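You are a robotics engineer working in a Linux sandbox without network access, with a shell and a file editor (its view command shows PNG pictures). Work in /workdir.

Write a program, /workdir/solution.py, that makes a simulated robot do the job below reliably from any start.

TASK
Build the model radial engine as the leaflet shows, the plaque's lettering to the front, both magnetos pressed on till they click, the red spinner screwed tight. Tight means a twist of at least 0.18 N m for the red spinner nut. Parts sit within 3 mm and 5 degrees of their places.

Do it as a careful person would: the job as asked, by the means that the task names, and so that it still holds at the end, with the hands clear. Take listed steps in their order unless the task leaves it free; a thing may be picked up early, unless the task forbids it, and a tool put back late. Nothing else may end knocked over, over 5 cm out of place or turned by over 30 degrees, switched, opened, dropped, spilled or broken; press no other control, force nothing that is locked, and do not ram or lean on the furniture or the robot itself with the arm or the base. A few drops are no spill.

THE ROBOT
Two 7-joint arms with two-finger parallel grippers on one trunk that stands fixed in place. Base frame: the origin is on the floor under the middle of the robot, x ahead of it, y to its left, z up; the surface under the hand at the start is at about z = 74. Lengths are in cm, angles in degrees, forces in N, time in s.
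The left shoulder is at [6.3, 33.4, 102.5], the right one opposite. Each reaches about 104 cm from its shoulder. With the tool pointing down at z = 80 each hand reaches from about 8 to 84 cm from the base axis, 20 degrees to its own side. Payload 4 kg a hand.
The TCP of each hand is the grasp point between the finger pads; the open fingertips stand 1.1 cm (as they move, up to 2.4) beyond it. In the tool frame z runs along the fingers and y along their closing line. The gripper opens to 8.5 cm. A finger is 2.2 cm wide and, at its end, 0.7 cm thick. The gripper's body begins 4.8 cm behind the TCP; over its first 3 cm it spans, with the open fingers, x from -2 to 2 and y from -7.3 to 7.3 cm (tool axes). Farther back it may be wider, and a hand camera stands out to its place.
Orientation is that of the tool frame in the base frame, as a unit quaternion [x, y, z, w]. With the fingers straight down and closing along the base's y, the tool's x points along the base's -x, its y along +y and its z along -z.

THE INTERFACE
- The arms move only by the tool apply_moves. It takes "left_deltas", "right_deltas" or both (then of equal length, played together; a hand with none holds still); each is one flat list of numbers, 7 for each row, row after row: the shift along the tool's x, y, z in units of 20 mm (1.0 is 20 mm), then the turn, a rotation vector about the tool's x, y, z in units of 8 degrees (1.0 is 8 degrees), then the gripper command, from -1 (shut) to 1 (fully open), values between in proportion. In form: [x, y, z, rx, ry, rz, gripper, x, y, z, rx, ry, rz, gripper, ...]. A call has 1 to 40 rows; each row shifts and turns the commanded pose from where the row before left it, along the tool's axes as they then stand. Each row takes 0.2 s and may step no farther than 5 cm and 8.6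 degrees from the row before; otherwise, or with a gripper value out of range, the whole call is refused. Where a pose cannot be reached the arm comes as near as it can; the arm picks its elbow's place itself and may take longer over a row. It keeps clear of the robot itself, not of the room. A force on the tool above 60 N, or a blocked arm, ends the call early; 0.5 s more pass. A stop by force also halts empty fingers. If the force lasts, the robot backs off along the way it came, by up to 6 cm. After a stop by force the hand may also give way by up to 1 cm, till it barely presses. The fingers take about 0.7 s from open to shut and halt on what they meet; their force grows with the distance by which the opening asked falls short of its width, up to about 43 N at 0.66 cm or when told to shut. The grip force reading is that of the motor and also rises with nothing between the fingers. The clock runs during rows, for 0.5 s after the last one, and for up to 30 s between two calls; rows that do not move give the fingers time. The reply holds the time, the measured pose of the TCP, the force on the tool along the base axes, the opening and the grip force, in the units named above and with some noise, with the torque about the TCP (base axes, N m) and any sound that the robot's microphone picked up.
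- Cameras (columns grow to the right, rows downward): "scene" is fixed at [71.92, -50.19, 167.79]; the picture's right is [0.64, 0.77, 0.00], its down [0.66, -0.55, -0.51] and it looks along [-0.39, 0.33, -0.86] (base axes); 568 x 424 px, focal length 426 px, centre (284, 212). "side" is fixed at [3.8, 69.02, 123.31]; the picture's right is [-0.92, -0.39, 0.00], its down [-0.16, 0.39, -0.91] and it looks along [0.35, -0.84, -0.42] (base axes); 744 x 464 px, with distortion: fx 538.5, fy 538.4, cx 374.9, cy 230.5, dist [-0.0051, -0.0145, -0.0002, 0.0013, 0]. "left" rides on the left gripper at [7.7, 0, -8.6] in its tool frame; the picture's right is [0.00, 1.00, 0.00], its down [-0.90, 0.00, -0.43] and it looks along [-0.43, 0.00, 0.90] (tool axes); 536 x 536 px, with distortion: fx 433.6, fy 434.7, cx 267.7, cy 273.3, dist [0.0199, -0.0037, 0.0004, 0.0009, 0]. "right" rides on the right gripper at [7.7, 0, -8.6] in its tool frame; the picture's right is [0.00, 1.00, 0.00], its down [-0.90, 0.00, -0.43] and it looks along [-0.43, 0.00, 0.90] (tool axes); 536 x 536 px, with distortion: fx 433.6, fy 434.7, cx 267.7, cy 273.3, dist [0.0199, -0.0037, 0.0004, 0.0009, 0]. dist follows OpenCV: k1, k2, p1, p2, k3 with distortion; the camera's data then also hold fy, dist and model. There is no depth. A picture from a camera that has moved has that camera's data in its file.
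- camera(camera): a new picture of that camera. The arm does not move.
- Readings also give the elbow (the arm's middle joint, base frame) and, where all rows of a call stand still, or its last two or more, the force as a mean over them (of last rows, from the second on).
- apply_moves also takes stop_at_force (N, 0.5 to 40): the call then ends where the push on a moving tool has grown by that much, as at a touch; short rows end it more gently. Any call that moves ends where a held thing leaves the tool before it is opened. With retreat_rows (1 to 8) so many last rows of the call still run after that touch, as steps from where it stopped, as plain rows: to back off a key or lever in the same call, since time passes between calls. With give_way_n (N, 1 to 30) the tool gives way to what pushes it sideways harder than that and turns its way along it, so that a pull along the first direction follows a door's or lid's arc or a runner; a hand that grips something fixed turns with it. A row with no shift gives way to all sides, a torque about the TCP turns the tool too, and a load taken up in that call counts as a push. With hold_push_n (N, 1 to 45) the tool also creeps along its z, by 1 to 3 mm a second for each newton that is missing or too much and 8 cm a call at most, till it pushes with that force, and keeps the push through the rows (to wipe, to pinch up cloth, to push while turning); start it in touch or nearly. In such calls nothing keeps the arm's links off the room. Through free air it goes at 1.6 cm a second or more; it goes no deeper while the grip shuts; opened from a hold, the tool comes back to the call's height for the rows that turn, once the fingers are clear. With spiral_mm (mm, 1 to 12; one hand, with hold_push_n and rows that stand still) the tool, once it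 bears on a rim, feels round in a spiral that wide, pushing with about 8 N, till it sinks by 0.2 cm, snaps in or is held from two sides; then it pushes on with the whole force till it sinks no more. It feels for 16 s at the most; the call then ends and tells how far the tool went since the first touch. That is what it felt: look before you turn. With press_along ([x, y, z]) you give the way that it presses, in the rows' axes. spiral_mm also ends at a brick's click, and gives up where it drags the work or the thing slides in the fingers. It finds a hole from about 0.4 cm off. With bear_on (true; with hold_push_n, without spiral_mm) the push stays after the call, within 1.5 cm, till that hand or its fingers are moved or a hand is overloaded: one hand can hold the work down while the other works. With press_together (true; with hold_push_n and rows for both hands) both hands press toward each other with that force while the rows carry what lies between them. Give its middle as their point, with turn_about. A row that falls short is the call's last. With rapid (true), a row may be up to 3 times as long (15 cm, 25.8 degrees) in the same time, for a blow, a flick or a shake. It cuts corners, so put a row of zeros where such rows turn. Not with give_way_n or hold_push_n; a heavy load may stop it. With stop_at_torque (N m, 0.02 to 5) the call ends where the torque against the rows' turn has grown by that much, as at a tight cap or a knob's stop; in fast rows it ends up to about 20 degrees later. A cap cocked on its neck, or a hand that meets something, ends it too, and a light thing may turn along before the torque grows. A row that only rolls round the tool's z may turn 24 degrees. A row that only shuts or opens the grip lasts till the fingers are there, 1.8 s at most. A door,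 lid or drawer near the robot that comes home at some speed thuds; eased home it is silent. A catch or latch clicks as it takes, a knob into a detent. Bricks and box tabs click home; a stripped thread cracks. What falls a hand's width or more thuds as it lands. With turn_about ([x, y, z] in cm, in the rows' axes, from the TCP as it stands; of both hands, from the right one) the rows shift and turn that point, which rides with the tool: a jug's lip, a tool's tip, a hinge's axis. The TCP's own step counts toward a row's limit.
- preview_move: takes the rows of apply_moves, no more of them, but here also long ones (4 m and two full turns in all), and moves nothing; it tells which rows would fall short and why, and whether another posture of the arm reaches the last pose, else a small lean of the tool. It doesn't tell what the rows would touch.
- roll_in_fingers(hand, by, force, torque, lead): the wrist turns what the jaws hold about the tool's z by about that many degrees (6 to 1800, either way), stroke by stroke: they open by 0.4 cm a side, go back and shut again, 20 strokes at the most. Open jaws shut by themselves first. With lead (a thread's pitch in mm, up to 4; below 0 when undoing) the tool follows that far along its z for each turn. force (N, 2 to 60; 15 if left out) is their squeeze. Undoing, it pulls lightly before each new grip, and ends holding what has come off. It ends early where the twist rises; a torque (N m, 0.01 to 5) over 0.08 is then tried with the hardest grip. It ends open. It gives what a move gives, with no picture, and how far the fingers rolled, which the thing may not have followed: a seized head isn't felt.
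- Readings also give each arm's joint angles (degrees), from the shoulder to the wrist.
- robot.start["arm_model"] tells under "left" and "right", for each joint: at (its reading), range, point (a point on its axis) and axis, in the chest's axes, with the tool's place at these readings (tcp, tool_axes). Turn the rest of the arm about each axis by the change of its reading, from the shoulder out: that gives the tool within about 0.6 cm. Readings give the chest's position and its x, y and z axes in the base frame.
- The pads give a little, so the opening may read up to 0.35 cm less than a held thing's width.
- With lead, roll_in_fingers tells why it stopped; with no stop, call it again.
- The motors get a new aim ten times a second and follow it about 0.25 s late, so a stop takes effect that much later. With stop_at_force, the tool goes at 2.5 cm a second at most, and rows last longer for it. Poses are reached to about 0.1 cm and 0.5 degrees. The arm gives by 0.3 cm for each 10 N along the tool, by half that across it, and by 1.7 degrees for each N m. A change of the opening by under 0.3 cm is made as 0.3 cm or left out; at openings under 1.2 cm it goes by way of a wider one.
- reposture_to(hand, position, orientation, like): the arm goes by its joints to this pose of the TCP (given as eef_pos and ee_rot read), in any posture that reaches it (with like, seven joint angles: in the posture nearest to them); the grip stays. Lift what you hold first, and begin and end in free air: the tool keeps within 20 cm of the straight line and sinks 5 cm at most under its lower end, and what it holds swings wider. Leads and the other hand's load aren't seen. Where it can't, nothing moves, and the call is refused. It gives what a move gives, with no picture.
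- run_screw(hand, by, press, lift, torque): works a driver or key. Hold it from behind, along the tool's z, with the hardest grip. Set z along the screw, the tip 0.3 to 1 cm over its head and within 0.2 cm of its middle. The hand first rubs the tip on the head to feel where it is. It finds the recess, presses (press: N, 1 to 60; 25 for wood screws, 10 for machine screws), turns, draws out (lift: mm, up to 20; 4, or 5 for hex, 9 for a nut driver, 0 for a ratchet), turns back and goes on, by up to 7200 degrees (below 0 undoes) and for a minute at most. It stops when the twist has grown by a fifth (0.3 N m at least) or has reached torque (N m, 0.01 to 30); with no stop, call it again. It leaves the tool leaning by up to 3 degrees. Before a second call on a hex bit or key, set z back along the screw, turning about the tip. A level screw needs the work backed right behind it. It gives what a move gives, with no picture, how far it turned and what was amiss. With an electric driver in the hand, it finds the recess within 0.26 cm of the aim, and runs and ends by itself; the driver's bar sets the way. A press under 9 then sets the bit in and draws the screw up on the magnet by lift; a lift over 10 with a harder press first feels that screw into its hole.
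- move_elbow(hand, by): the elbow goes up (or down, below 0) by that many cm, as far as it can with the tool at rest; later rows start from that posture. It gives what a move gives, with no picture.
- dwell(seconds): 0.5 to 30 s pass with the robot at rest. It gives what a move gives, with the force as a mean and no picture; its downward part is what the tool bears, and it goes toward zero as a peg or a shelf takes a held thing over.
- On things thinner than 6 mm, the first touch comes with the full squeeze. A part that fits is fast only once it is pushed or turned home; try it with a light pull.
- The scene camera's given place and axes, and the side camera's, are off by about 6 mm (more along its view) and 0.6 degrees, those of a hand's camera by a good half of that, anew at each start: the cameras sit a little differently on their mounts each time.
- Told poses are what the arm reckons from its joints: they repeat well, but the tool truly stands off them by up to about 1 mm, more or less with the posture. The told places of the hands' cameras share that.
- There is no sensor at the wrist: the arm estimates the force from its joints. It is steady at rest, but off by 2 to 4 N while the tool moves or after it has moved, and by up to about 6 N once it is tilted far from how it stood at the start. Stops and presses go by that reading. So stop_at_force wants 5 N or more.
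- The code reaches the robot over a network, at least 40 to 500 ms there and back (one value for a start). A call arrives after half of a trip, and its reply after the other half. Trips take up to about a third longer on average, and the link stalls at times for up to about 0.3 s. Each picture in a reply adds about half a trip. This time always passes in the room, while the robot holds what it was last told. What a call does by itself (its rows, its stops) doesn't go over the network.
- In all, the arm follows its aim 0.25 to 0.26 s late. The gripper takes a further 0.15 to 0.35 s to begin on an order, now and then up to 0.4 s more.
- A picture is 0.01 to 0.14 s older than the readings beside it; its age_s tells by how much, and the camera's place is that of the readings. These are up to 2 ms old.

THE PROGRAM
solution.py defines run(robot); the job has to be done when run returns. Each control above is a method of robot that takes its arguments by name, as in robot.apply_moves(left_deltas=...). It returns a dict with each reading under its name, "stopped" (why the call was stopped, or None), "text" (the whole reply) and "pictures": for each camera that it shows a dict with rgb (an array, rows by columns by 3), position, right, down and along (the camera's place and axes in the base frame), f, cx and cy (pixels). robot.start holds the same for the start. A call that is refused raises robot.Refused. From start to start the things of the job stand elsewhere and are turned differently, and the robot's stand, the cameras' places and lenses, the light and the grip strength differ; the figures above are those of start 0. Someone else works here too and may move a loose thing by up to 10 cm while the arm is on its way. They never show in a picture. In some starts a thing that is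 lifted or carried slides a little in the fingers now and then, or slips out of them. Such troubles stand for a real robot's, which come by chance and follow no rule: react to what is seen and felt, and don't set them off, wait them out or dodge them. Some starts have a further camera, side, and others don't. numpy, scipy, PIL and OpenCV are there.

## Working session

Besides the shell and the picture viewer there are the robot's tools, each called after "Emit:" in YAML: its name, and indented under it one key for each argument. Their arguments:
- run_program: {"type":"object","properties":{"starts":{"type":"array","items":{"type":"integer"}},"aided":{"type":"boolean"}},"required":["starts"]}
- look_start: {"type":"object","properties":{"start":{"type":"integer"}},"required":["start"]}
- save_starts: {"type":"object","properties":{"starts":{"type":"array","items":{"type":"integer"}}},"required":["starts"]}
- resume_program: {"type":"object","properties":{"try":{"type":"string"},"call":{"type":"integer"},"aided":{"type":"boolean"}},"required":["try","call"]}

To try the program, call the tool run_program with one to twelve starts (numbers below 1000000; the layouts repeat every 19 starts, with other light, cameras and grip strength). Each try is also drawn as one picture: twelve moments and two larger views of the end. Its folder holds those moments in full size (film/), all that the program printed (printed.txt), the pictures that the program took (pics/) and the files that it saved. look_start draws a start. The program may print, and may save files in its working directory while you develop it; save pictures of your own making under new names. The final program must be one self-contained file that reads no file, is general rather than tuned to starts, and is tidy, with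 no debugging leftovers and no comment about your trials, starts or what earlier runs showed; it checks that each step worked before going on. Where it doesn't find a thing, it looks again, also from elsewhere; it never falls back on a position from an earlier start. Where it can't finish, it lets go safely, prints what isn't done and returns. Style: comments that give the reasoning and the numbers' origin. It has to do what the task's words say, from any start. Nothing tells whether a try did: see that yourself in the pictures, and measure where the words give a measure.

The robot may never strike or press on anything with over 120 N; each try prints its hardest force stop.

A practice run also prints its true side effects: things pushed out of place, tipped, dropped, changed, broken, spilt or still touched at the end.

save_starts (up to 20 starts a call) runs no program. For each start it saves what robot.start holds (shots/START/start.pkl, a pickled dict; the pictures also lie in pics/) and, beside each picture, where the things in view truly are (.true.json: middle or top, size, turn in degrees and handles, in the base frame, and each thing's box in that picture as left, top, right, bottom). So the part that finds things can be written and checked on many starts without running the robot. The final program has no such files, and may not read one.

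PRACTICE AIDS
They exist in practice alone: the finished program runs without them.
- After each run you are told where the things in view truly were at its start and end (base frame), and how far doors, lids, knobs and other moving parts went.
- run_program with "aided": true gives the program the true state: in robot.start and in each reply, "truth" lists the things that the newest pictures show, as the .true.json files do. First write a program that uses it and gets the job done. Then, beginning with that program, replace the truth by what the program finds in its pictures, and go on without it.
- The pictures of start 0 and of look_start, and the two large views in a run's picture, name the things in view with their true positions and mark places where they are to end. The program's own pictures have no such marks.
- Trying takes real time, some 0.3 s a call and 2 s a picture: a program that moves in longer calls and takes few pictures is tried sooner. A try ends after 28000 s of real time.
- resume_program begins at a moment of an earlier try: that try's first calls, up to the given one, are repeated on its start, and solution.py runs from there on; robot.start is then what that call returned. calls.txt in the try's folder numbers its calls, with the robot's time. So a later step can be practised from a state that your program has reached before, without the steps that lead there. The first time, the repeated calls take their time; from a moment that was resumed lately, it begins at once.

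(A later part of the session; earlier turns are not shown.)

```bash
cd /workdir; cat src/p10_geo.py
```

```text
import itertools

import cv2
import numpy as np
from scipy import ndimage
from scipy.spatial.transform import Rotation

# ---------------------------------------------------------------------------
# Geometry: lengths in cm, angles in degrees, poses as 4 x 4 matrices
# ---------------------------------------------------------------------------

X, Y, UP = np.eye(3)
norm = np.linalg.norm
inv = np.linalg.inv


def unit(v):
    return v / np.maximum(norm(v, axis=-1, keepdims=True), 1e-9)


def wrap(angle, period=360):
    return (angle + period / 2) % period - period / 2


def rot(vector):
    return Rotation.from_rotvec(np.array(vector, float), degrees=True).as_matrix()


def rotvec(R):
    return Rotation.from_matrix(R[:3, :3]).as_rotvec(degrees=True)


def flat(angle):
    """The level unit vector(s) at this bearing."""
    a = np.radians(angle)
    return np.stack([np.cos(a), np.sin(a), 0 * a], -1)


def bearing(v):
    return np.degrees(np.arctan2(v[..., 1], v[..., 0]))


def swing(a, b):
    """The shortest rotation vector that takes direction a to direction b."""
    axis = np.cross(a, b)
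    return unit(axis) * np.degrees(np.arctan2(norm(axis), np.dot(a, b)))


def angle(a, b):
    return np.degrees(np.arctan2(norm(np.cross(a, b)), np.dot(a, b)))


def pose(p=(0, 0, 0), R=np.eye(3)):
    T = np.eye(4)
    T[:3, :3], T[:3, 3] = R, p
    return T


def turn(vector):
    return pose(R=rot(vector))


def shifted(T, by):
    return pose(T[:3, 3] + by, T[:3, :3])


def turned(T, vector):
    """T turned about its own origin; the vector is in the outer frame."""
    return pose(T[:3, 3], rot(vector) @ T[:3, :3])


def apply(T, points):
    return np.asarray(points) @ T[:3, :3].T + T[:3, 3]


def apart(A, B):
    return norm(A[:3, 3] - B[:3, 3])


def grid(*axes):
    return np.stack(np.meshgrid(*axes, indexing="ij"), -1).reshape(-1, len(axes)).astype(float)


def span(a, b, step):
    """From a to b, both included, in steps of at most this size."""
    return np.linspace(a, b, int(np.ceil(abs(b - a) / step - 1e-6)) + 1)


class Shape:
    """A rigid thing: the edges and colours that show in a picture, and its solid."""

    def __init__(self, spacing=0.15):
        self.spacing = spacing
        self.edges = np.zeros((0, 7))  # point, direction and weight of samples on sharp edges
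        self.bevels = np.zeros((0, 12))  # point, the two faces' normals, radius, weights as outline and as crease
        self.hoops = np.zeros((0, 9))  # centre, axis, radius, taper and weight of circles on round faces
        self.hull = np.zeros((0, 3))  # points that may touch the ground
        self.paints = []  # (colour, points)
        self.solids = []  # functions: points -> distance outside the solid
        self.sketches = {}

    def distance(self, points):
        return np.min([solid(points) for solid in self.solids], axis=0)

    def dots(self, a, b, spacing=None):
        a, b = np.array(a, float), np.array(b, float)
        n = max(1, round(norm(b - a) / (spacing or self.spacing)))
        return a + np.outer((np.arange(n) + 0.5) / n, b - a)

    def line(self, a, b, weight=1.0, spacing=None):
        points = self.dots(a, b, spacing)
        self.edges = np.r_[self.edges, np.c_[points, [[*unit(np.subtract(b, a)), weight]] * len(points)]]

    def loop(self, corners, **how):
        for a, b in zip(corners, np.roll(corners, -1, axis=0)):
            self.line(a, b, **how)

    def ring(self, radius, z, frame=np.eye(4), weight=1.0):
        n = int(np.clip(2 * np.pi * radius / self.spacing, 20, 72))
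        a = np.arange(n) * 360 / n
        rows = np.c_[apply(frame, radius * flat(a) + z * UP), flat(a + 90) @ frame[:3, :3].T, [weight] * n]
        self.edges = np.r_[self.edges, rows]

    def lathe(self, profile, frame=np.eye(4), bore=0.0, weight=1.0):
        """A turned body; the profile lists (radius, z) with rising z."""
        radii, heights = np.array(profile, float).T
        back = inv(frame)
        for (r0, z0), (r1, z1) in zip(profile, profile[1:]):
            if z1 - z0 > self.spacing / 2:
                self.hoops = np.r_[self.hoops, [[*apply(frame, UP * z), *frame[:3, 2], r, (r1 - r0) / (z1 - z0), weight]
                                                for r, z in self.dots((r0, z0), (r1, z1))]]
        for r, z in profile:
            self.hull = np.r_[self.hull, apply(frame, flat(np.arange(0, 360, 22.5)) * r + UP * z)]

        def solid(points):
            p = apply(back, points)
            r, z = np.hypot(p[..., 0], p[..., 1]), p[..., 2]
            out = np.maximum(r - np.interp(z, heights, radii), np.maximum(heights[0] - z, z - heights[-1]))
            return np.maximum(out, bore - r) if bore else out
        self.solids.append(solid)

    def box(self, xs, ys, zs, bevel=0.0, weights=(0, 0)):
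        """A box with rounded edges, which count with these weights as its outline and inside it."""
        corners = grid(xs, ys, zs)
        middle, half = corners.mean(0), np.ptp(corners, axis=0) / 2 - bevel
        for a, b in itertools.combinations(grid(*[(-1, 1)] * 3), 2):
            if any(weights) and np.count_nonzero(a != b) == 1:
                points = self.dots(middle + a * half, middle + b * half)
                self.bevels = np.r_[self.bevels, np.c_[points, [[*np.diag(a)[a == b].ravel(), bevel, *weights]] * len(points)]]
        self.hull = np.r_[self.hull, corners]

        def solid(points):
            out = np.abs(points - middle) - half
            return norm(np.maximum(out, 0), axis=-1) + np.minimum(out.max(-1), 0) - bevel
        self.solids.append(solid)

    def paint(self, colour, points):
        self.paints.append((colour, np.array(points, float)))

    def paint_rings(self, colour, rings, frame=np.eye(4)):
        around = flat(np.arange(0, 360, 30.0))
        self.paint(colour, apply(frame, np.concatenate([around * r + UP * z for r, z in rings])))

    def unhidden(self, points, eye):
        """Which points the shape does not hide from an eye (both in its own frame)."""
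        middle, radius = self.hull.mean(0), norm(np.ptp(self.hull, axis=0))
        start = np.maximum(norm(points - middle, axis=1) - radius / 2, 0)
        reach = start[:, None] + np.geomspace(0.12, radius, 22)
        rays = points[:, None] + unit(eye - points)[:, None] * reach[..., None]
        return self.distance(rays).min(1, initial=1) > -0.025

    def outlines(self, eye):
        """Samples, like those of self.edges, on all lines that the shape draws for an eye."""
        core, one, other, (bevel, outer, inner) = *np.split(self.bevels[:, :9], 3, axis=1), self.bevels[:, 9:].T
        a, b = ((face * (eye - core)).sum(1, keepdims=True) for face in (one, other))
        normal = unit(np.where(a * b < 0, np.abs(b) * one + np.abs(a) * other, one + other))
        weight = np.where(a * b < 0, outer[:, None], inner[:, None] * (a > 0))
        rows = [self.edges, np.c_[core + bevel[:, None] * normal, np.cross(one, other), weight]]
        centre, axis, radius, taper, weight = np.split(self.hoops, [3, 6, 7, 8], axis=1)
        height = ((eye - centre) * axis).sum(1, keepdims=True)
        out = eye - centre - height * axis
        cosine = np.clip((radius + taper * height) / (norm(out, axis=1, keepdims=True) + 1e-9), -1, 1)
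        for side in (-1, 1):  # the two places on each hoop at which the line of sight grazes the face
            spoke = cosine * unit(out) + side * np.sqrt(1 - cosine ** 2) * np.cross(axis, unit(out))
            rows.append(np.c_[centre + radius * spoke, unit(axis + taper * spoke), weight * (np.abs(cosine) < 1)])
        return np.concatenate(rows)

    def contours(self, eye):
        """Those of the outlines that show."""
        rows = self.outlines(eye)
        rows = rows[rows[:, 6] > 0]
        return rows[self.unhidden(rows[:, :3], eye)]

    def sketch(self, eye):
        """Thinned contours and the paints that show, kept for each of some 200 directions of view."""
        middle = self.hull.mean(0)
        key = tuple(np.round(unit(eye - middle) * 4))
        if key not in self.sketches:
            eye = middle + unit(np.array(key)) * 35
            rows = self.contours(eye)
            paints = [(colour, points[self.unhidden(points, eye)]) for colour, points in self.paints]
            self.sketches[key] = rows[::1 + len(rows) // 160], [paint for paint in paints if len(paint[1])]
        return self.sketches[key]
```

```bash
cd /workdir; cat src/p20_parts.py
```

```text
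# ---------------------------------------------------------------------------
# The kit and the gripper. Sizes are measured on calibrated close-up pictures.
# ---------------------------------------------------------------------------

BENCH = 74.0  # the bench top, as the task states
BOARD = 0.9  # thickness of the two wooden boards on which the kit is laid out

# The stand's frame: origin on the bench under the shaft, x toward the plaque, z up.
DECK, GROOVE_X, GROOVE_TOP = 1.73, 10.08, 2.6
CASE_TOP, CASE_FACE, SLOT_FLOOR, SLOT_BACK = 10.54, 3.68, 7.93, 2.97
SLOTS = 180 + np.arange(7) * 360 / 7
STUD_Y, STUD_TOP, SHAFT_TOP = 2.57, 13.27, 19.9
BORE = 0.415


def fingertip(gap):
    """How far the fingertips stand beyond the TCP: they swing on 5.7 cm links, from 1.1 (open) to 2.4 (shut)."""
    return np.sqrt(5.715 ** 2 - (gap / 2 - 0.55) ** 2) - 3.27


def finger_boxes(gap, margin=0.0):
    """Corners of boxes around each finger's pad, its backing and its joint, in the tool's frame."""
    tip, m = fingertip(gap), margin
    return [grid([-wide - m, wide + m], [side * (gap / 2 - m), side * (gap / 2 + thick + m)], [tip - high, tip - low + m])
            for side in (-1, 1) for wide, thick, low, high in ((1.1, 0.7, 0, 3.8), (1.1, 1.35, 0.7, 4), (1.4, 3.1, 4, 5.5))]


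def stand_shape():
    s = Shape(0.2)
    s.box([-6.5, 11.3], [-6.5, 6.5], [0, DECK])
    for z in (0, DECK):
        s.loop([(-6.5, -6.5, z), (11.3, -6.5, z), (11.3, 6.5, z), (-6.5, 6.5, z)], spacing=0.5)
    s.box([GROOVE_X - 0.5, GROOVE_X + 0.5], [-3.15, 3.15], [DECK, GROOVE_TOP])
    for x, y in ((0.21, 2.85), (0.49, 3.15)):
        s.loop([(GROOVE_X + i * x, j * y, GROOVE_TOP) for i, j in ((-1, -1), (1, -1), (1, 1), (-1, 1))], spacing=0.3)
    corner = CASE_FACE * np.tan(np.pi / 7)
    half = [(SLOT_BACK, 1.17), (3.51, 1.17), (3.51, 0.87), (CASE_FACE, 0.87), (CASE_FACE, corner)]
    face = [(x, -y, CASE_TOP) for x, y in half[-2::-1]] + [(x, y, CASE_TOP) for x, y in half]
    s.loop(np.concatenate([apply(turn(UP * a), face) for a in SLOTS]))
    for a in SLOTS:
        for end in ((CASE_FACE, -corner, 7.5), (CASE_FACE, corner, CASE_TOP)):
            s.line(*apply(turn(UP * a), [end, (CASE_FACE, corner, 7.5)]), spacing=0.3)
    s.solids.append(lambda p: np.maximum((p @ flat(SLOTS).T).max(-1) - CASE_FACE,
                                         np.maximum(p[..., 2] - CASE_TOP, 7.5 - p[..., 2])))
    s.lathe([(2.4, DECK), (2.4, 2.1), (1.5, 2.2), (1.5, 6.4), (3.2, 6.5), (3.2, 7.5)], weight=0)
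    for y, top in ((0, SHAFT_TOP), (-STUD_Y, STUD_TOP), (STUD_Y, STUD_TOP)):
        s.lathe([(0.4, CASE_TOP), (0.4, top - 0.25), (0.29, top)], pose(Y * y))
        s.ring(0.29, top, pose(Y * y))
    s.paint_rings("slate", [(1.5, CASE_TOP), (2.5, CASE_TOP)])
    s.paint("walnut", grid(span(-5.7, 10.5, 1.5), span(-5.7, 5.7, 1.5), [DECK]))
    s.paint("brass", grid([GROOVE_X - 0.35, GROOVE_X + 0.35], span(-3, 3, 0.5), [GROOVE_TOP]))
    return s


def board_shape():
    s = Shape(0.7)
    s.box([-15, 15], [-13, 13], [0, BOARD], 0, (1, 0.3))
    s.paint("wood", grid(span(-14, 14, 4), span(-12, 12, 4), [BOARD]))
    return s


def cylinder_shape(ft=0.225, fw=0.971, fz=1.256, fb=-0.003, neck=0.661, b0=0.816, b1=3.42, rb=1.134, rh=1.269, r0=4.804, r1=5.846, ry0=0.332, ry1=1.121, rz0=-0.472, rz1=1.442, rbev=0.255, cap=6.005, cy0=0.454, cy1=1.008, cz0=-0.26, cz1=1.227, py0=0.294, pz0=1.293, py1=0.73, pz1=1.325, t0=0.768, t1=0.948, ty0=0.127, ty1=0.402, tz=1.45, pr=0.123):
    """Origin in the back of the flange, x along the barrel, the push rods toward z."""
    s = Shape(0.14)
    s.box([0, ft], [-fw, fw], [-fz, fz], fb, (2, 2))
    axis = turn(Y * 90)
    s.lathe([(neck, ft), (neck, b0)], axis, weight=0.5)
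    s.lathe([(rb, b0), (rb, b1)], axis, weight=0.6)  # the fins make a ragged outline
    s.lathe([(rh, b1), (rh, r0)], axis, weight=0.6)
    s.ring(rb, b0, axis, 0.4)
    for side in (-1, 1):
        s.box([r0, r1], [side * ry0, side * ry1], [rz0, rz1], rbev, (0.8, 0))  # rocker box
        s.box([r1, cap], [side * cy0, side * cy1], [cz0, cz1], 0.04, (1.2, 0))  # its dark lid
        s.box([t0, t1], [side * ty0, side * ty1], [0.9, tz], 0.03, (1.2, 0))  # tappet
        foot, head = np.array([t1, side * py0, pz0]), np.array([r0, side * py1, pz1])
        s.lathe([(pr, 0), (pr, norm(head - foot))], pose(foot, rot(swing(UP, head - foot))))
    s.paint_rings("black", [(rb, x) for x in (1.1, 1.7, 2.3, 2.9)], axis)
    s.paint("steel", np.r_[grid([5.1, 5.3, 5.5], [-0.85, -0.6, 0.6, 0.85], [rz0, rz1]), grid([5.1, 5.5], [-ry1, ry1], [0, 0.5, 1])])
    return s


def plaque_shape():
    """Origin in the middle of its lower edge, the lettering toward x."""
    s = Shape(0.2)
    s.box([-0.15, 0.15], [-2.8, 2.8], [0, 2.7])
    s.loop([(-0.15, -2.8, 2.7), (0.15, -2.8, 2.7), (0.15, 2.8, 2.7), (-0.15, 2.8, 2.7)])
    for x, y in grid([-0.15, 0.15], [-2.8, 2.8]):
        s.line((x, y, 0.3), (x, y, 2.7), 2)
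    s.paint("brass", grid([-0.15, 0.15], span(-2.5, 2.5, 0.5), [1.3, 1.9, 2.5]))
    s.paint("brass", grid([0], span(-2.6, 2.6, 0.3), [2.7]))
    return s


def turned_shape(profile, rings, paints, bore=BORE):
    """A round part: origin in the middle of its foot. Rings and paints are given as (radius, z)."""
    s = Shape()
    s.lathe(profile, bore=bore)
    for ring in rings:
        s.ring(*ring)
    if bore:
        s.ring(bore, 0, weight=2)
        s.ring(bore, profile[-1][1], weight=2)
    for colour, places in paints.items():
        s.paint_rings(colour, places)
    return s


def washer_shape(radius, height, colour, bore=BORE):
    middle = (radius + BORE) / 2
    rims = [(radius, 0), (radius, height)]
    return turned_shape(rims, rims, {colour: [(middle, 0), (middle, height)] + [(radius, height / 2)] * (colour == "brass")}, bore)


def gear_shape(r=1.89, h=0.77, hub=0.78, top=1.4, bore=BORE):
    profile = [(r, 0), (r, h), (hub, h + 0.01), (hub, top)]
    return turned_shape(profile, profile, {"brass": [(1.0, h), (1.5, h), (0.6, top), (1.2, 0)]}, bore)


def cover_shape(lip=3.6, r=3.43, h=1.83, boss=1.47, top=2.8, hy=STUD_Y, hr=0.41, bore=BORE):
    profile = [(lip, 0), (lip, 0.3), (r, 0.31), (r, h), (boss, h + 0.01), (boss, top)]
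    s = turned_shape(profile, profile[:1] + profile[3:], {"slate": [(1.0, top), (2.0, h), (3.2, h), (3.2, 0)]}, bore)
    for y in (-hy, hy):
        s.ring(hr, h, pose(Y * y), 2)
    return s


def nose_shape(r=1.5, h=0.87, rt=1.09, top=2.2, bore=BORE):
    return turned_shape([(r, 0), (r, h), (rt, top)], [(r, 0), (rt, top)], {"steel": [(0.72, top), (1.0, 0)]}, bore)


def magneto_shape(r=0.9, h=1.54, rc=0.86, sh=1.99, top=2.2):
    return turned_shape([(r, 0), (r, h), (rc, h + 0.01), (rc, sh), (0.65, (sh + top) / 2 + 0.03), (0.2, top)],
                        [(r, 0), (r, h), (rc, sh)],
                        {"black": [(r, 0.4), (r, 0.9)], "maroon": [(0.3, top), (rc, sh), (rc, 1.6)]}, 0)


def spinner_shape(r=1.4, r1=1.37, r2=1.22, r3=0.92, r4=0.5, top=3.2):
    profile = [(r, 0), (r, 0.9), (r1, 1.4), (r2, 1.95), (r3, 2.5), (r4, 2.98), (0.1, top)]
    return turned_shape(profile, [(r, 0), (r, 0.9)][:2], {"red": profile[1:-1] + [(r, 0.3), (1.0, 0)]}, 0)


def propeller_shape(w0=0.71, w1=0.75, w2=1.14, w3=0.97, w4=0.68, d0=0.32, d1=0.5, d2=0.54, d3=0.25, d4=0.2, zc=0.71, bore=BORE):
    """The blades lie along y."""
    s = washer_shape(1.4, 1.4, "brown", bore)
    stations = [(1.4, w0, d0), (3.2, w1, d1), (6.5, w2, d2), (10.5, w3, d3), (11.8, w4, d4), (12.5, 0.15, 0)]
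    for side in (-1, 1):
        for edge in (-1, 1):
            rim = [(side * edge * wide, side * y, zc - edge * rise) for y, wide, rise in stations]
            s.hull = np.r_[s.hull, rim]
            for a, b in zip(rim, rim[1:]):
                s.line(a, b, 0.7, 0.4)
        s.paint("brown", grid([-0.3, 0.3], side * span(2, 11, 0.7), [0.9]))
        s.paint("yellow", grid([-0.25, 0, 0.25], side * span(11.55, 12.05, 0.15), [0.9]))
    s.solids.append(lambda p: np.maximum((np.abs(p - UP * 0.7) - [0.9, 12.5, 0.2]).max(-1), 0.5 - np.abs(p[..., 1])))
    return s


STAND = stand_shape()
SHAPES = {"stand": STAND, "board": board_shape(), "plaque": plaque_shape(), "cylinder": cylinder_shape(), "cam gear": gear_shape(), "front cover": cover_shape(),
          "magneto": magneto_shape(), "nose case": nose_shape(), "thrust collar": washer_shape(1.0, 1.0, "brass"),
          "propeller": propeller_shape(), "hub plate": washer_shape(1.4, 0.8, "steel"), "spinner": spinner_shape()}


def box_points(corners, step):
    """Points on the faces of an upright box."""
    low, high = corners.min(0), corners.max(0)
    points = grid(*(span(a, b, step) for a, b in zip(low, high)))
    return points[(np.isclose(points, low) | np.isclose(points, high)).any(1)]


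# The knuckles, the box behind the hand, the camera with its stalk, the white sensor head and the wrist.
BODY = np.concatenate(
    [box_points(grid(*box), 1.0) for box in (
        ([-2, 2], [-6.3, 6.3], [-9.5, -6]), ([-2, 2], [-5.3, 5.3], [-6, -4.5]), ([-5.4, -2.7], [-1.6, 1.6], [-12, -8.3]),
        ([6.3, 9.5], [-1.4, 1.4], [-11.5, -8.4]), ([3.5, 6.5], [-0.5, 0.5], [-12, -10.4]), ([3.5, 7.8], [-4.5, 4.5], [-16.5, -14.2]))]
    + [3.9 * flat(np.arange(0, 360, 20.0)) - UP * z for z in (10.2, 12, 14, 17, 20, 24, 28)])


def finger_points(gap):
    return np.concatenate([box_points(corners, 0.6) for corners in finger_boxes(gap)])
```

```bash
cd /workdir; cat src/p30_view.py src/p40_find.py src/p50_hand.py
```

```text
# ---------------------------------------------------------------------------
# Pictures, and fitting shapes to them
# ---------------------------------------------------------------------------

def sample(image, uv):
    uv = uv.astype(np.float32)
    return cv2.remap(image, uv[..., 0], uv[..., 1], cv2.INTER_LINEAR, borderMode=cv2.BORDER_REPLICATE)


def faint_edge(colour):
    """The change per pixel that counts as half an edge: about three times the cameras' grain."""
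    return 2.5 + 0.03 * colour.mean(-1)


# The hand cameras in the tool's frame, from the task: they look 25.5 degrees in toward the fingers.
CAMERA_SLANT = 25.5
CAMERA = pose([7.68, 0, -8.6], rot(Y * -CAMERA_SLANT) @ rot(UP * 90))


# Ranges of brightness, red less green and green less blue, taken from pictures of the kit after
# balancing them on the bench top. Outside its ranges a colour fades away over COLOUR_FADE.
COLOURS = {"black": ((0, 0.36), (-1, 1), (-1, 1)), "steel": ((0.4, 3), (-0.03, 0.06), (-0.07, 0.06)),
           "slate": ((0.35, 1.1), (-0.1, -0.03), (-0.15, -0.07)), "walnut": ((0.15, 0.62), (0.09, 0.35), (-0.03, 0.12)),
           "wood": ((0.55, 1.4), (0.11, 0.22), (0.14, 0.28)), "brass": ((0.3, 3), (0.08, 0.31), (0.32, 0.7)),
           "brown": ((0.45, 1.1), (0.29, 0.42), (0.18, 0.32)), "yellow": ((0.7, 3), (0.08, 0.25), (0.42, 0.8)),
           "maroon": ((0.2, 0.7), (0.28, 0.58), (-0.02, 0.19)), "red": ((0.4, 1.5), (0.56, 1), (-0.05, 0.17))}
COLOUR_FADE = np.float32([0.14, 0.04, 0.04])


class Mount:
    """How a hand camera truly sits: a small pose, in its own axes, after the one that is told."""

    def __init__(self):
        self.error = np.eye(4)
        self.offsets = []  # told place of the camera less the one that follows from the told tool
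        self.white = np.ones(3)  # the colour in which it shows the bench top


class View:
    """One picture with its camera."""

    def __init__(self, picture, mount, tool=None, gap=None):
        self.rgb = np.asarray(picture["rgb"], np.uint8)
        self.mount = mount
        axes = np.c_[picture["right"], picture["down"], picture["along"]]
        self.told = pose(picture["position"], Rotation.from_matrix(axes).as_matrix())
        self.focal = np.array([picture["f"], picture.get("fy", picture["f"])], float)
        self.centre = np.array([picture["cx"], picture["cy"]], float)
        self.dist = np.array(picture.get("dist", np.zeros(5)), float)
        self.size = np.array(self.rgb.shape[1::-1])
        self.tone = cv2.GaussianBlur(self.rgb.astype(np.float32), (0, 0), 0.6)
        self.free = np.ones(self.rgb.shape[:2], np.uint8)  # 0 where the fingers hide the scene
        if tool is not None:
            # The two disagree by a steady millimetre or so. Less that, the camera's is the finer reading.
            mount.offsets.append((self.told - tool @ CAMERA)[:3, 3])
            self.told = shifted(self.told, -np.median(mount.offsets, axis=0))
            self.tool = self.told @ inv(CAMERA)
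            for corners in finger_boxes(gap, 0.12):
                outline = self.project(apply(self.tool, corners))[0]
                cv2.fillConvexPoly(self.free, cv2.convexHull(outline.round().astype(np.int32)), 0)
        self._cues = {}

    @property
    def camera(self):
        return self.told @ self.mount.error

    def project(self, points):
        """Pixels of base-frame points (OpenCV's lens model), and the points in the camera's frame."""
        local = apply(inv(self.camera), points)
        x, y = np.moveaxis(np.clip(local[..., :2] / np.maximum(local[..., 2:], 0.1), -2, 2), -1, 0)
        k1, k2, p1, p2, k3 = self.dist
        r2 = x * x + y * y
        radial = 1 + r2 * (k1 + r2 * (k2 + r2 * k3))
        bent = np.stack([x * radial + 2 * p1 * x * y + p2 * (r2 + 2 * x * x),
                         y * radial + 2 * p2 * x * y + p1 * (r2 + 2 * y * y)], -1)
        return bent * self.focal + self.centre, local

    def shows(self, uv, border=4):
        inside = ((uv > border) & (uv < self.size - 1 - border)).all(-1)
        u, v = np.moveaxis(np.clip(uv, 0, self.size - 1).astype(int), -1, 0)
        return inside & (self.free[v, u] > 0)

    def index(self, uv):
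        return np.round(uv).astype(int) @ [1, self.size[0]]

    def colour(self, name):
        """For each pixel, how well it has this colour (0..1)."""
        if name not in self._cues:
            rgb = self.tone / np.float32(self.mount.white)
            value = rgb.max(-1) + 1
            traits = np.dstack([value / np.percentile(value[self.free > 0], 80), -np.diff(rgb) / value[..., None]])
            low, high = np.float32(COLOURS[name]).T
            self._cues[name] = np.clip(1 - (np.maximum(low - traits, traits - high) / COLOUR_FADE).max(-1), 0, 1) * self.free
        return self._cues[name]

    def edges(self, reach):
        """For 8 directions of the normal and each pixel, the worth of the best such edge within reach (px)."""
        if reach not in self._cues:
            du, dv = (cv2.Sobel(self.tone, cv2.CV_32F, *order, scale=1 / 8) for order in ((1, 0), (0, 1)))
            change = [((du * c + dv * s) ** 2).sum(-1) for c, s, _ in np.float32(flat(np.arange(8) * 22.5))]
            disc = cv2.getStructuringElement(cv2.MORPH_ELLIPSE, (2 * reach + 1,) * 2)
            worth = [change[k] / (change[k] + 10 * change[k - 4] + faint_edge(self.tone) ** 2) for k in range(8)]
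            self._cues[reach] = np.stack([cv2.blur(cv2.dilate(w * self.free, disc), (reach | 1,) * 2) for w in worth])
        return self._cues[reach]

    def trace(self, rows, T):
        """Contour samples of a shape at pose T: base points, pixels, camera points, normals, weights."""
        points = apply(T, rows[:, :3])
        uv, local = self.project(points)
        run = self.project(points + 0.01 * rows[:, 3:6] @ T[:3, :3].T)[0] - uv
        length = norm(run, axis=1) * local[:, 2] / (0.01 * self.focal[0])  # edges seen end-on count less
        weight = rows[:, 6] * np.clip(length, 0, 1) * self.shows(uv)
        return points, uv, local, unit(run)[:, ::-1] * [1, -1], weight

    def crossings(self, uv, normal, reach):
        """The edges that cross each sample's normal within reach: offsets (px), contrast and worth (0..1)."""
        steps = np.arange(-np.ceil(reach) - 1, np.ceil(reach) + 1.25, 0.5)
        line = uv[:, None] + steps[:, None] * normal[:, None]
        aside = (normal[:, ::-1] * [1, -1])[:, None]
        left, middle, right = (sample(self.tone, line + k * aside) for k in (-1, 0, 1))
        profile = (left + middle + right) / 3
        across = norm(profile[:, 2:] - profile[:, :-2], axis=2)
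        along = norm(right - left, axis=2)[:, 2:-2] / 2
        before, here, after = across[:, :-2], across[:, 1:-1], across[:, 2:]
        offset = steps[2:-2] + np.clip(0.25 * (after - before) / np.maximum(2 * here - before - after, 1e-6), -0.5, 0.5)
        worth = here ** 2 / (here ** 2 + 6 * along ** 2 + faint_edge(profile[:, 2:-2]) ** 2)
        return offset, here, worth * ((here >= before) & (here > after))

    def nearest_edges(self, uv, normal, reach):
        """For each sample the offset and worth of the likeliest edge."""
        offset, contrast, worth = self.crossings(uv, normal, reach)
        best = np.arange(len(uv)), (worth * contrast ** 0.25 * np.exp(-1.5 * (offset / reach) ** 2)).argmax(1)
        return offset[best], worth[best]

    def on_edges(self, uv, normal):
        """How well each sample lies on an edge that stands out from those beside it (0..1)."""
        offset, contrast, worth = self.crossings(uv, normal, 5)
        return (worth * np.sqrt(contrast / (contrast.max(1, keepdims=True) + 1e-6)) * np.exp(-0.8 * offset ** 2)).max(1)


# How far a fit may stray from its first guess: x, y, z in cm, then turns about them in degrees.
FREE = (1, 1, 1, 20, 20, 20)
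LEVEL = (1, 1, 1, 1e-3, 1e-3, 20)


def fit(shape, T, views, slack=FREE, reaches=(5, 4, 3, 2, 2), held=False, calibrate=False):
    """Pull a shape's contours onto the edges of several pictures (robust Gauss-Newton).

    With held, T is a pose in the tool's frame. With calibrate, the mount of the views' camera is
    fitted too. Returns the pose and the share of the contours that lies on edges.
    """
    frames = [view.tool if held else np.eye(4) for view in views]
    mount = views[0].mount
    # The mount is off by about 3.5 mm and 0.35 degrees, as the task states.
    sigma = np.array([*slack, *((0.35,) * 6 if calibrate else (1e-5,) * 6)], float)
    strayed = np.r_[np.zeros(6), mount.error[:3, 3], rotvec(mount.error)] * calibrate
    for k, reach in enumerate(reaches):
        if k in (0, len(reaches) // 2):
            contours = [shape.contours(apply(inv(F @ T), view.camera[:3, 3])) for view, F in zip(views, frames)]
        slopes, offsets, weights = [np.zeros((0, 12))], [[]], [[]]
        for view, F, rows in zip(views, frames, contours):
            points, uv, local, normal, weight = view.trace(rows, F @ T)
            if not weight.any():
                continue
            offset, worth = view.nearest_edges(uv, normal, reach)
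            depth = np.maximum(local[:, 2:], 1)
            in_camera = np.c_[normal, -(normal * local[:, :2] / depth).sum(1)] * view.focal[0] / depth
            in_frame = in_camera @ view.camera[:3, :3].T @ F[:3, :3]
            lever = apply(inv(F), points) - T[:3, 3]
            slopes.append(np.c_[in_frame, np.radians(np.cross(lever, in_frame)),
                                -in_camera, -np.radians(np.cross(local, in_camera))])
            offsets.append(offset)
            weights.append(weight * worth)
        J, offset, weight = np.concatenate(slopes), np.concatenate(offsets), np.concatenate(weights)
        step = np.zeros(12)
        for _ in range(4):
            w = weight / (1 + ((offset - J @ step) / (0.35 * reach)) ** 2) ** 2
            step = np.linalg.solve((J.T * w) @ J + np.diag(sigma ** -2), (J.T * w) @ offset - strayed / sigma ** 2)
        strayed += step
        T = turned(shifted(T, step[:3]), step[3:6])
        if calibrate:
            mount.error = mount.error @ pose(step[6:9], rot(step[9:]))
    met, total = 0.0, 10.0  # a few samples that count as missed keep a mere glimpse from scoring well
    for view, F, rows in zip(views, frames, contours):
        _, uv, _, normal, weight = view.trace(rows, F @ T)
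        if weight.any():
            met, total = met + weight @ view.on_edges(uv, normal), total + weight.sum()
    return T, met / total


# ---------------------------------------------------------------------------
# Finding things whose place is not known
# ---------------------------------------------------------------------------

def rests(rolls, pitches=(0,)):
    return [rot(Y * pitch) @ rot(X * roll) for roll in rolls for pitch in pitches]


ROUND_RESTS = rests((0, 180, 90, 18, 36))  # upright, upside down, on its side, leaning on a board's edge
# For each thing: the colour that betrays it, the middle and radius of that patch, and the ways it may lie.
CLUES = {"stand": ("walnut", (2.4, 0, DECK), 7, rests([0])),
         "board": ("wood", (0, 0, BOARD), 11, rests([0])),
         "propeller": ("brown", (0, 0, 0.7), 1.4, rests((0, -30, 30))),
         "front cover": ("slate", (0, 0, 1.8), 3, rests((0, 180)) + rests((-10, 10)) + rests([0], (-10, 10))),
         "spinner": ("red", (0, 0, 1.4), 1.3, ROUND_RESTS + rests([105])),
         "cylinder": ("black", (2, 0, 0), 1.3, rests(range(0, 360, 45), (0, -18, 18))),
         "magneto": ("maroon", (0, 0, 1.8), 0.8, ROUND_RESTS),
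         "cam gear": ("brass", (0, 0, 0.7), 1.8, ROUND_RESTS + rests([155])),
         "plaque": ("brass", (0, 0, 1.4), 1.8, rests([0], (0, 90))),
         "thrust collar": ("brass", (0, 0, 0.5), 1, ROUND_RESTS),
         "nose case": ("steel", (0, 0, 1.5), 1.3, ROUND_RESTS + rests([107])),
         "hub plate": ("steel", (0, 0, 0.5), 1.3, ROUND_RESTS)}
SURE = 0.3


def bench_colour(views):
    """The colour of the pale bench top, which fills much of a survey picture, scaled to a mean of 1."""
    pixels = np.concatenate([view.tone[::6, ::6].reshape(-1, 3) for view in views])
    pixels = pixels[(pixels.min(1) > np.percentile(pixels.min(1), 60)) & (pixels.max(1) < 250)]
    colour = np.median(pixels / pixels.mean(1, keepdims=True), axis=0)
    return colour / colour.mean()


def colour_match(shape, T, views, held=False):
    """The share of a shape's paint that the pictures show where it should be."""
    shares = []
    for view in views:
        at = view.tool @ T if held else T
        for colour, points in shape.sketch(apply(inv(at), view.camera[:3, 3]))[1]:
            uv = view.project(apply(at, points))[0]
            if view.shows(uv).any():
                shares.append(sample(view.colour(colour), uv[None, view.shows(uv)]).mean())
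    return np.mean(shares) if shares else 0.0


def best_fit(shape, guesses, views, slack=FREE, reaches=(6, 5, 4, 3, 2, 2), held=False):
    """The best of the fits from several guesses, with a score for its edges and colours together."""
    fits = [fit(shape, T, views, slack, reaches, held) for T in guesses]
    return max(((T, share * (0.4 + 0.6 * min(1, colour_match(shape, T, views, held) / 0.6))) for T, share in fits),
               key=lambda found: found[1])


def patches(name, views, allowed, step=0.3):
    """Places on the bench, likeliest first, where the thing's colour shows among corners or curves."""
    colour, _, radius, _ = CLUES[name]
    places = np.dstack(np.meshgrid(np.arange(8, 95, step), np.arange(-70, 70, step), [BENCH + 1.8], indexing="ij"))
    total, count = 0, 0.3
    for view in views:
        uv = view.project(places)[0]
        weight = view.shows(uv) * unit(view.camera[:3, 3] - places)[..., 2] ** 6 * 10  # steep views see best
        cue = sample(view.colour(colour), uv)
        if radius < 5:
            edges = np.stack([cv2.GaussianBlur(sample(e, uv), (0, 0), radius / step * 0.7) for e in view.edges(1)])
            cue = cue * np.sort(edges, axis=0)[2]
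        total, count = total + weight * cue, count + weight
    inner, outer = (cv2.GaussianBlur(total / count * allowed(places), (0, 0), k * radius / step) for k in (0.7, 1.6))
    strength = inner - outer * (radius < 5)
    peaks = (strength == ndimage.maximum_filter(strength, 9)) & (strength > 0.1 * strength.max() + 1e-3)
    return places[peaks][np.argsort(-strength[peaks])]


def guesses(name, place, views, grounds):
    """Slide sketches of the thing over the pictures round a place, in every way that it may lie; best first."""
    shape, (_, middle, radius, ways) = SHAPES[name], CLUES[name]
    step = 0.22 + 0.06 * radius
    shifts = grid(*[np.arange(-6, 7) * step] * 2, [0])
    size = norm(shape.hull[:, :2] - middle[:2], axis=1).max()
    plain = name not in ("stand", "board", "propeller", "front cover", "cylinder", "plaque")
    found = []
    for way in ways:
        yaws = [0] if plain and abs(way[2, 2]) > 0.99 else span(0, 360, np.degrees(1.7 * step / size))[1:]
        for yaw, ground in itertools.product(yaws, grounds):
            T = pose([*place[:2], ground - ((shape.hull - middle) @ way[2]).min()], rot(UP * yaw) @ way) @ pose(-np.array(middle))
            score = 0
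            for view in views:
                rows, paints = shape.sketch(apply(inv(T), view.camera[:3, 3]))
                _, uv, local, normal, weight = view.trace(rows, T)
                maps = view.edges(round(0.7 * step * view.focal[0] / norm(place - view.camera[:3, 3])))
                direction = np.round(bearing(normal) / 22.5).astype(int) % 8
                slides = view.index(view.project(place + shifts)[0] - view.project(place)[0])[:, None]
                weight = weight / (weight.sum() + 5)
                score = score + maps.take(slides + view.index(uv) + direction * maps[0].size, mode="clip") @ weight
                for colour, points in paints:
                    pixels = slides + view.index(view.project(apply(T, points))[0])
                    score = score + 0.3 * view.colour(colour).take(pixels, mode="clip").mean(1) / len(paints)
            found.append((score.max(), shifted(T, shifts[score.argmax()])))
    return [T for _, T in sorted(found, key=lambda guess: -guess[0])]


def search(name, views, allowed, count=1, grounds=lambda place: [BENCH], hidden=lambda view, place: False):
    """Up to so many poses, each with its score, at which the pictures show the thing."""
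    shape, found = SHAPES[name], []
    slack = LEVEL if name in ("stand", "board") else FREE
    for place in patches(name, views, allowed)[:count + 4]:
        seeing = [view for view in views if view.shows(view.project(place)[0], 25) and not hidden(view, place)]
        seeing = sorted(seeing, key=lambda view: norm(view.camera[:3, 3] - place))[:3]
        if seeing:
            T, score = best_fit(shape, guesses(name, place, seeing, grounds(place))[:8], seeing, slack)
            found.append((T, score))
    kept = []
    for T, score in sorted(found, key=lambda f: -f[1]):
        if all(shape.distance(apply(inv(other) @ T, CLUES[name][1])) > 0.5 for other, _ in kept):
            kept.append((T, score))
    return kept


# ---------------------------------------------------------------------------
# Moving an arm
# ---------------------------------------------------------------------------

TRAVEL = BENCH + SHAFT_TOP + 6.5  # at this height of the TCP, the fingers and their load clear the shaft


class Trouble(Exception):
    """A step did not work."""


def attitude(yaw, lean=(0, 0, 0)):
    """Fingers down and the camera facing this bearing, then leaned by a level rotation vector."""
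    return rot(lean) @ rot(UP * yaw) @ np.diag([-1.0, 1, -1])


def yaw_and_lean(T):
    lean = swing(-UP, T[:3, 2])
    return bearing(rot(-lean) @ -T[:3, 0]), lean


def viewpoint(target, distance, yaw, slant=CAMERA_SLANT):
    """The tool pose from which the camera looks at the target, this far from straight down."""
    R = attitude(yaw, flat(yaw - 90) * (slant - CAMERA_SLANT))
    return pose(target - R @ apply(CAMERA, UP * distance), R)


class Hand:
    def __init__(self, robot, side):
        self.robot, self.side = robot, side
        self.sign = 1 if side == "left" else -1
        model = robot.start["arm_model"][side]
        joints = np.array(model["point"])
        self.shoulder = np.array(robot.start["chest position"]) + [*joints[0, :2], joints[1, 2]]
        self.upper, self.fore = norm(joints[3] - joints[1]), norm(joints[5] - joints[3])
        self.neck = norm(model["tcp"] - joints[5])
        self.mount = Mount()
        self.command = 1.0
        self.read(robot.start)

    def read(self, reply):
        self.reply = reply
        self.T = pose(reply[self.side + "_eef_pos"], Rotation.from_quat(reply[self.side + "_ee_rot"]).as_matrix())
        self.gap = reply[self.side + "_finger_gap"]
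        self.force = np.array(reply[self.side + "_wrist_force"])
        return reply

    def arm(self, T):
        """Wrist and elbow for a tool pose, with the elbow as high as it goes."""
        wrist = T[:3, 3] - self.neck * T[:3, 2]
        line, length = unit(wrist - self.shoulder), norm(wrist - self.shoulder)
        along = np.clip((self.upper ** 2 - self.fore ** 2 + length ** 2) / (2 * length), 0, self.upper)
        return wrist, self.shoulder + along * line + np.sqrt(self.upper ** 2 - along ** 2) * unit(UP - line * line[2])

    def reaches(self, T):
        """Within the elbow's (2 to 145 degrees) and the wrist's (117 degrees) range, with some to spare."""
        wrist, elbow = self.arm(T)
        outward = unit(np.cross(UP, wrist - self.shoulder))
        bend = swing(wrist - elbow, T[:3, 2])
        return 20 < angle(elbow - self.shoulder, wrist - elbow) < 142 and norm(bend) < 113 and bend @ outward > 8

    def twist(self, T):
        """The last joint's angle for a tool pose; its stops are at 175 degrees either way."""
        wrist, elbow = self.arm(T)
        hinge = np.cross(T[:3, 2], wrist - elbow)
        return np.degrees(np.arctan2(hinge @ T[:3, 0], hinge @ T[:3, 1]))

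    def eased(self, T):
        """The pose, leaned toward or away from the shoulder as little as it takes to reach it."""
        axis = unit(np.cross(T[:3, 3] - self.shoulder, UP))
        leans = (turned(T, axis * a) for a in sorted(range(-60, 61, 3), key=abs))
        return next((lean for lean in leans if self.reaches(lean)), T)

    def rows(self, poses, step, unwind):
        """Rows through the poses. They start from the measured pose, which takes out what the last move left."""
        rows, here = [], self.T
        twist = self.sign * self.reply[self.side + "_joint angles"][6]
        for goal in poses:
            start, (yaw0, lean0), (yaw1, lean1) = here, yaw_and_lean(here), yaw_and_lean(goal)
            spin = wrap(yaw1 - yaw0)
            twist += wrap(bearing(self.arm(goal)[0] - self.shoulder) - bearing(self.arm(start)[0] - self.shoulder)) - spin
            twist += wrap(self.twist(goal) - twist)
            if goal is unwind:  # go round the other way where the short way meets the last joint's stop
                spin, twist = spin + twist - wrap(twist), wrap(twist)
            n = int(max(apart(start, goal) / step, (abs(spin) + norm(lean1 - lean0)) / 8.4)) + 1
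            for f in np.arange(1, n + 1) / n:
                there = pose(start[:3, 3] + f * (goal[:3, 3] - start[:3, 3]),
                             attitude(yaw0 + f * spin, lean0 + f * (lean1 - lean0)))
                delta = inv(here) @ there
                rows.append([*delta[:3, 3] / 2, *rotvec(delta) / 8, self.command])
                here = there
        return rows

    def still(self, count):
        return [[0] * 6 + [self.command]] * count

    def play(self, rows, **options):
        """Returns why the move was stopped, or None."""
        for i in range(0, len(rows), 40):
            deltas = {self.side + "_deltas": [float(x) for row in rows[i:i + 40] for x in row]}
            if self.read(self.robot.apply_moves(**deltas, **options))["stopped"]:
                break
        return self.reply["stopped"]

    def go(self, *poses, step=4.0, rest=0, unwind=None, **options):
        return self.play(self.rows(poses, step, unwind) + self.still(rest), **options)

    def travel(self, goal):
        """Up, across above everything on the bench, and down to the goal."""
        if self.arm(self.T)[1][2] - self.reply[self.side + "_elbow"][2] > 1.5:
            # Left to itself the elbow drifts outward, where there is a wall.
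            self.read(self.robot.move_elbow(hand=self.side, by=30))
        up, over = (self.eased(shifted(T, UP * max(0, TRAVEL - T[2, 3]))) for T in (self.T, goal))
        return self.go(up, over, goal, rest=1, unwind=over)

    def open_to(self, gap):
        self.command = float(np.clip(gap / 4.25 - 1, -1, 1))
        return self.play(self.still(2))

    def picture(self):
        return View(self.robot.camera(camera=self.side)["pictures"][self.side], self.mount, self.T, self.gap)
```

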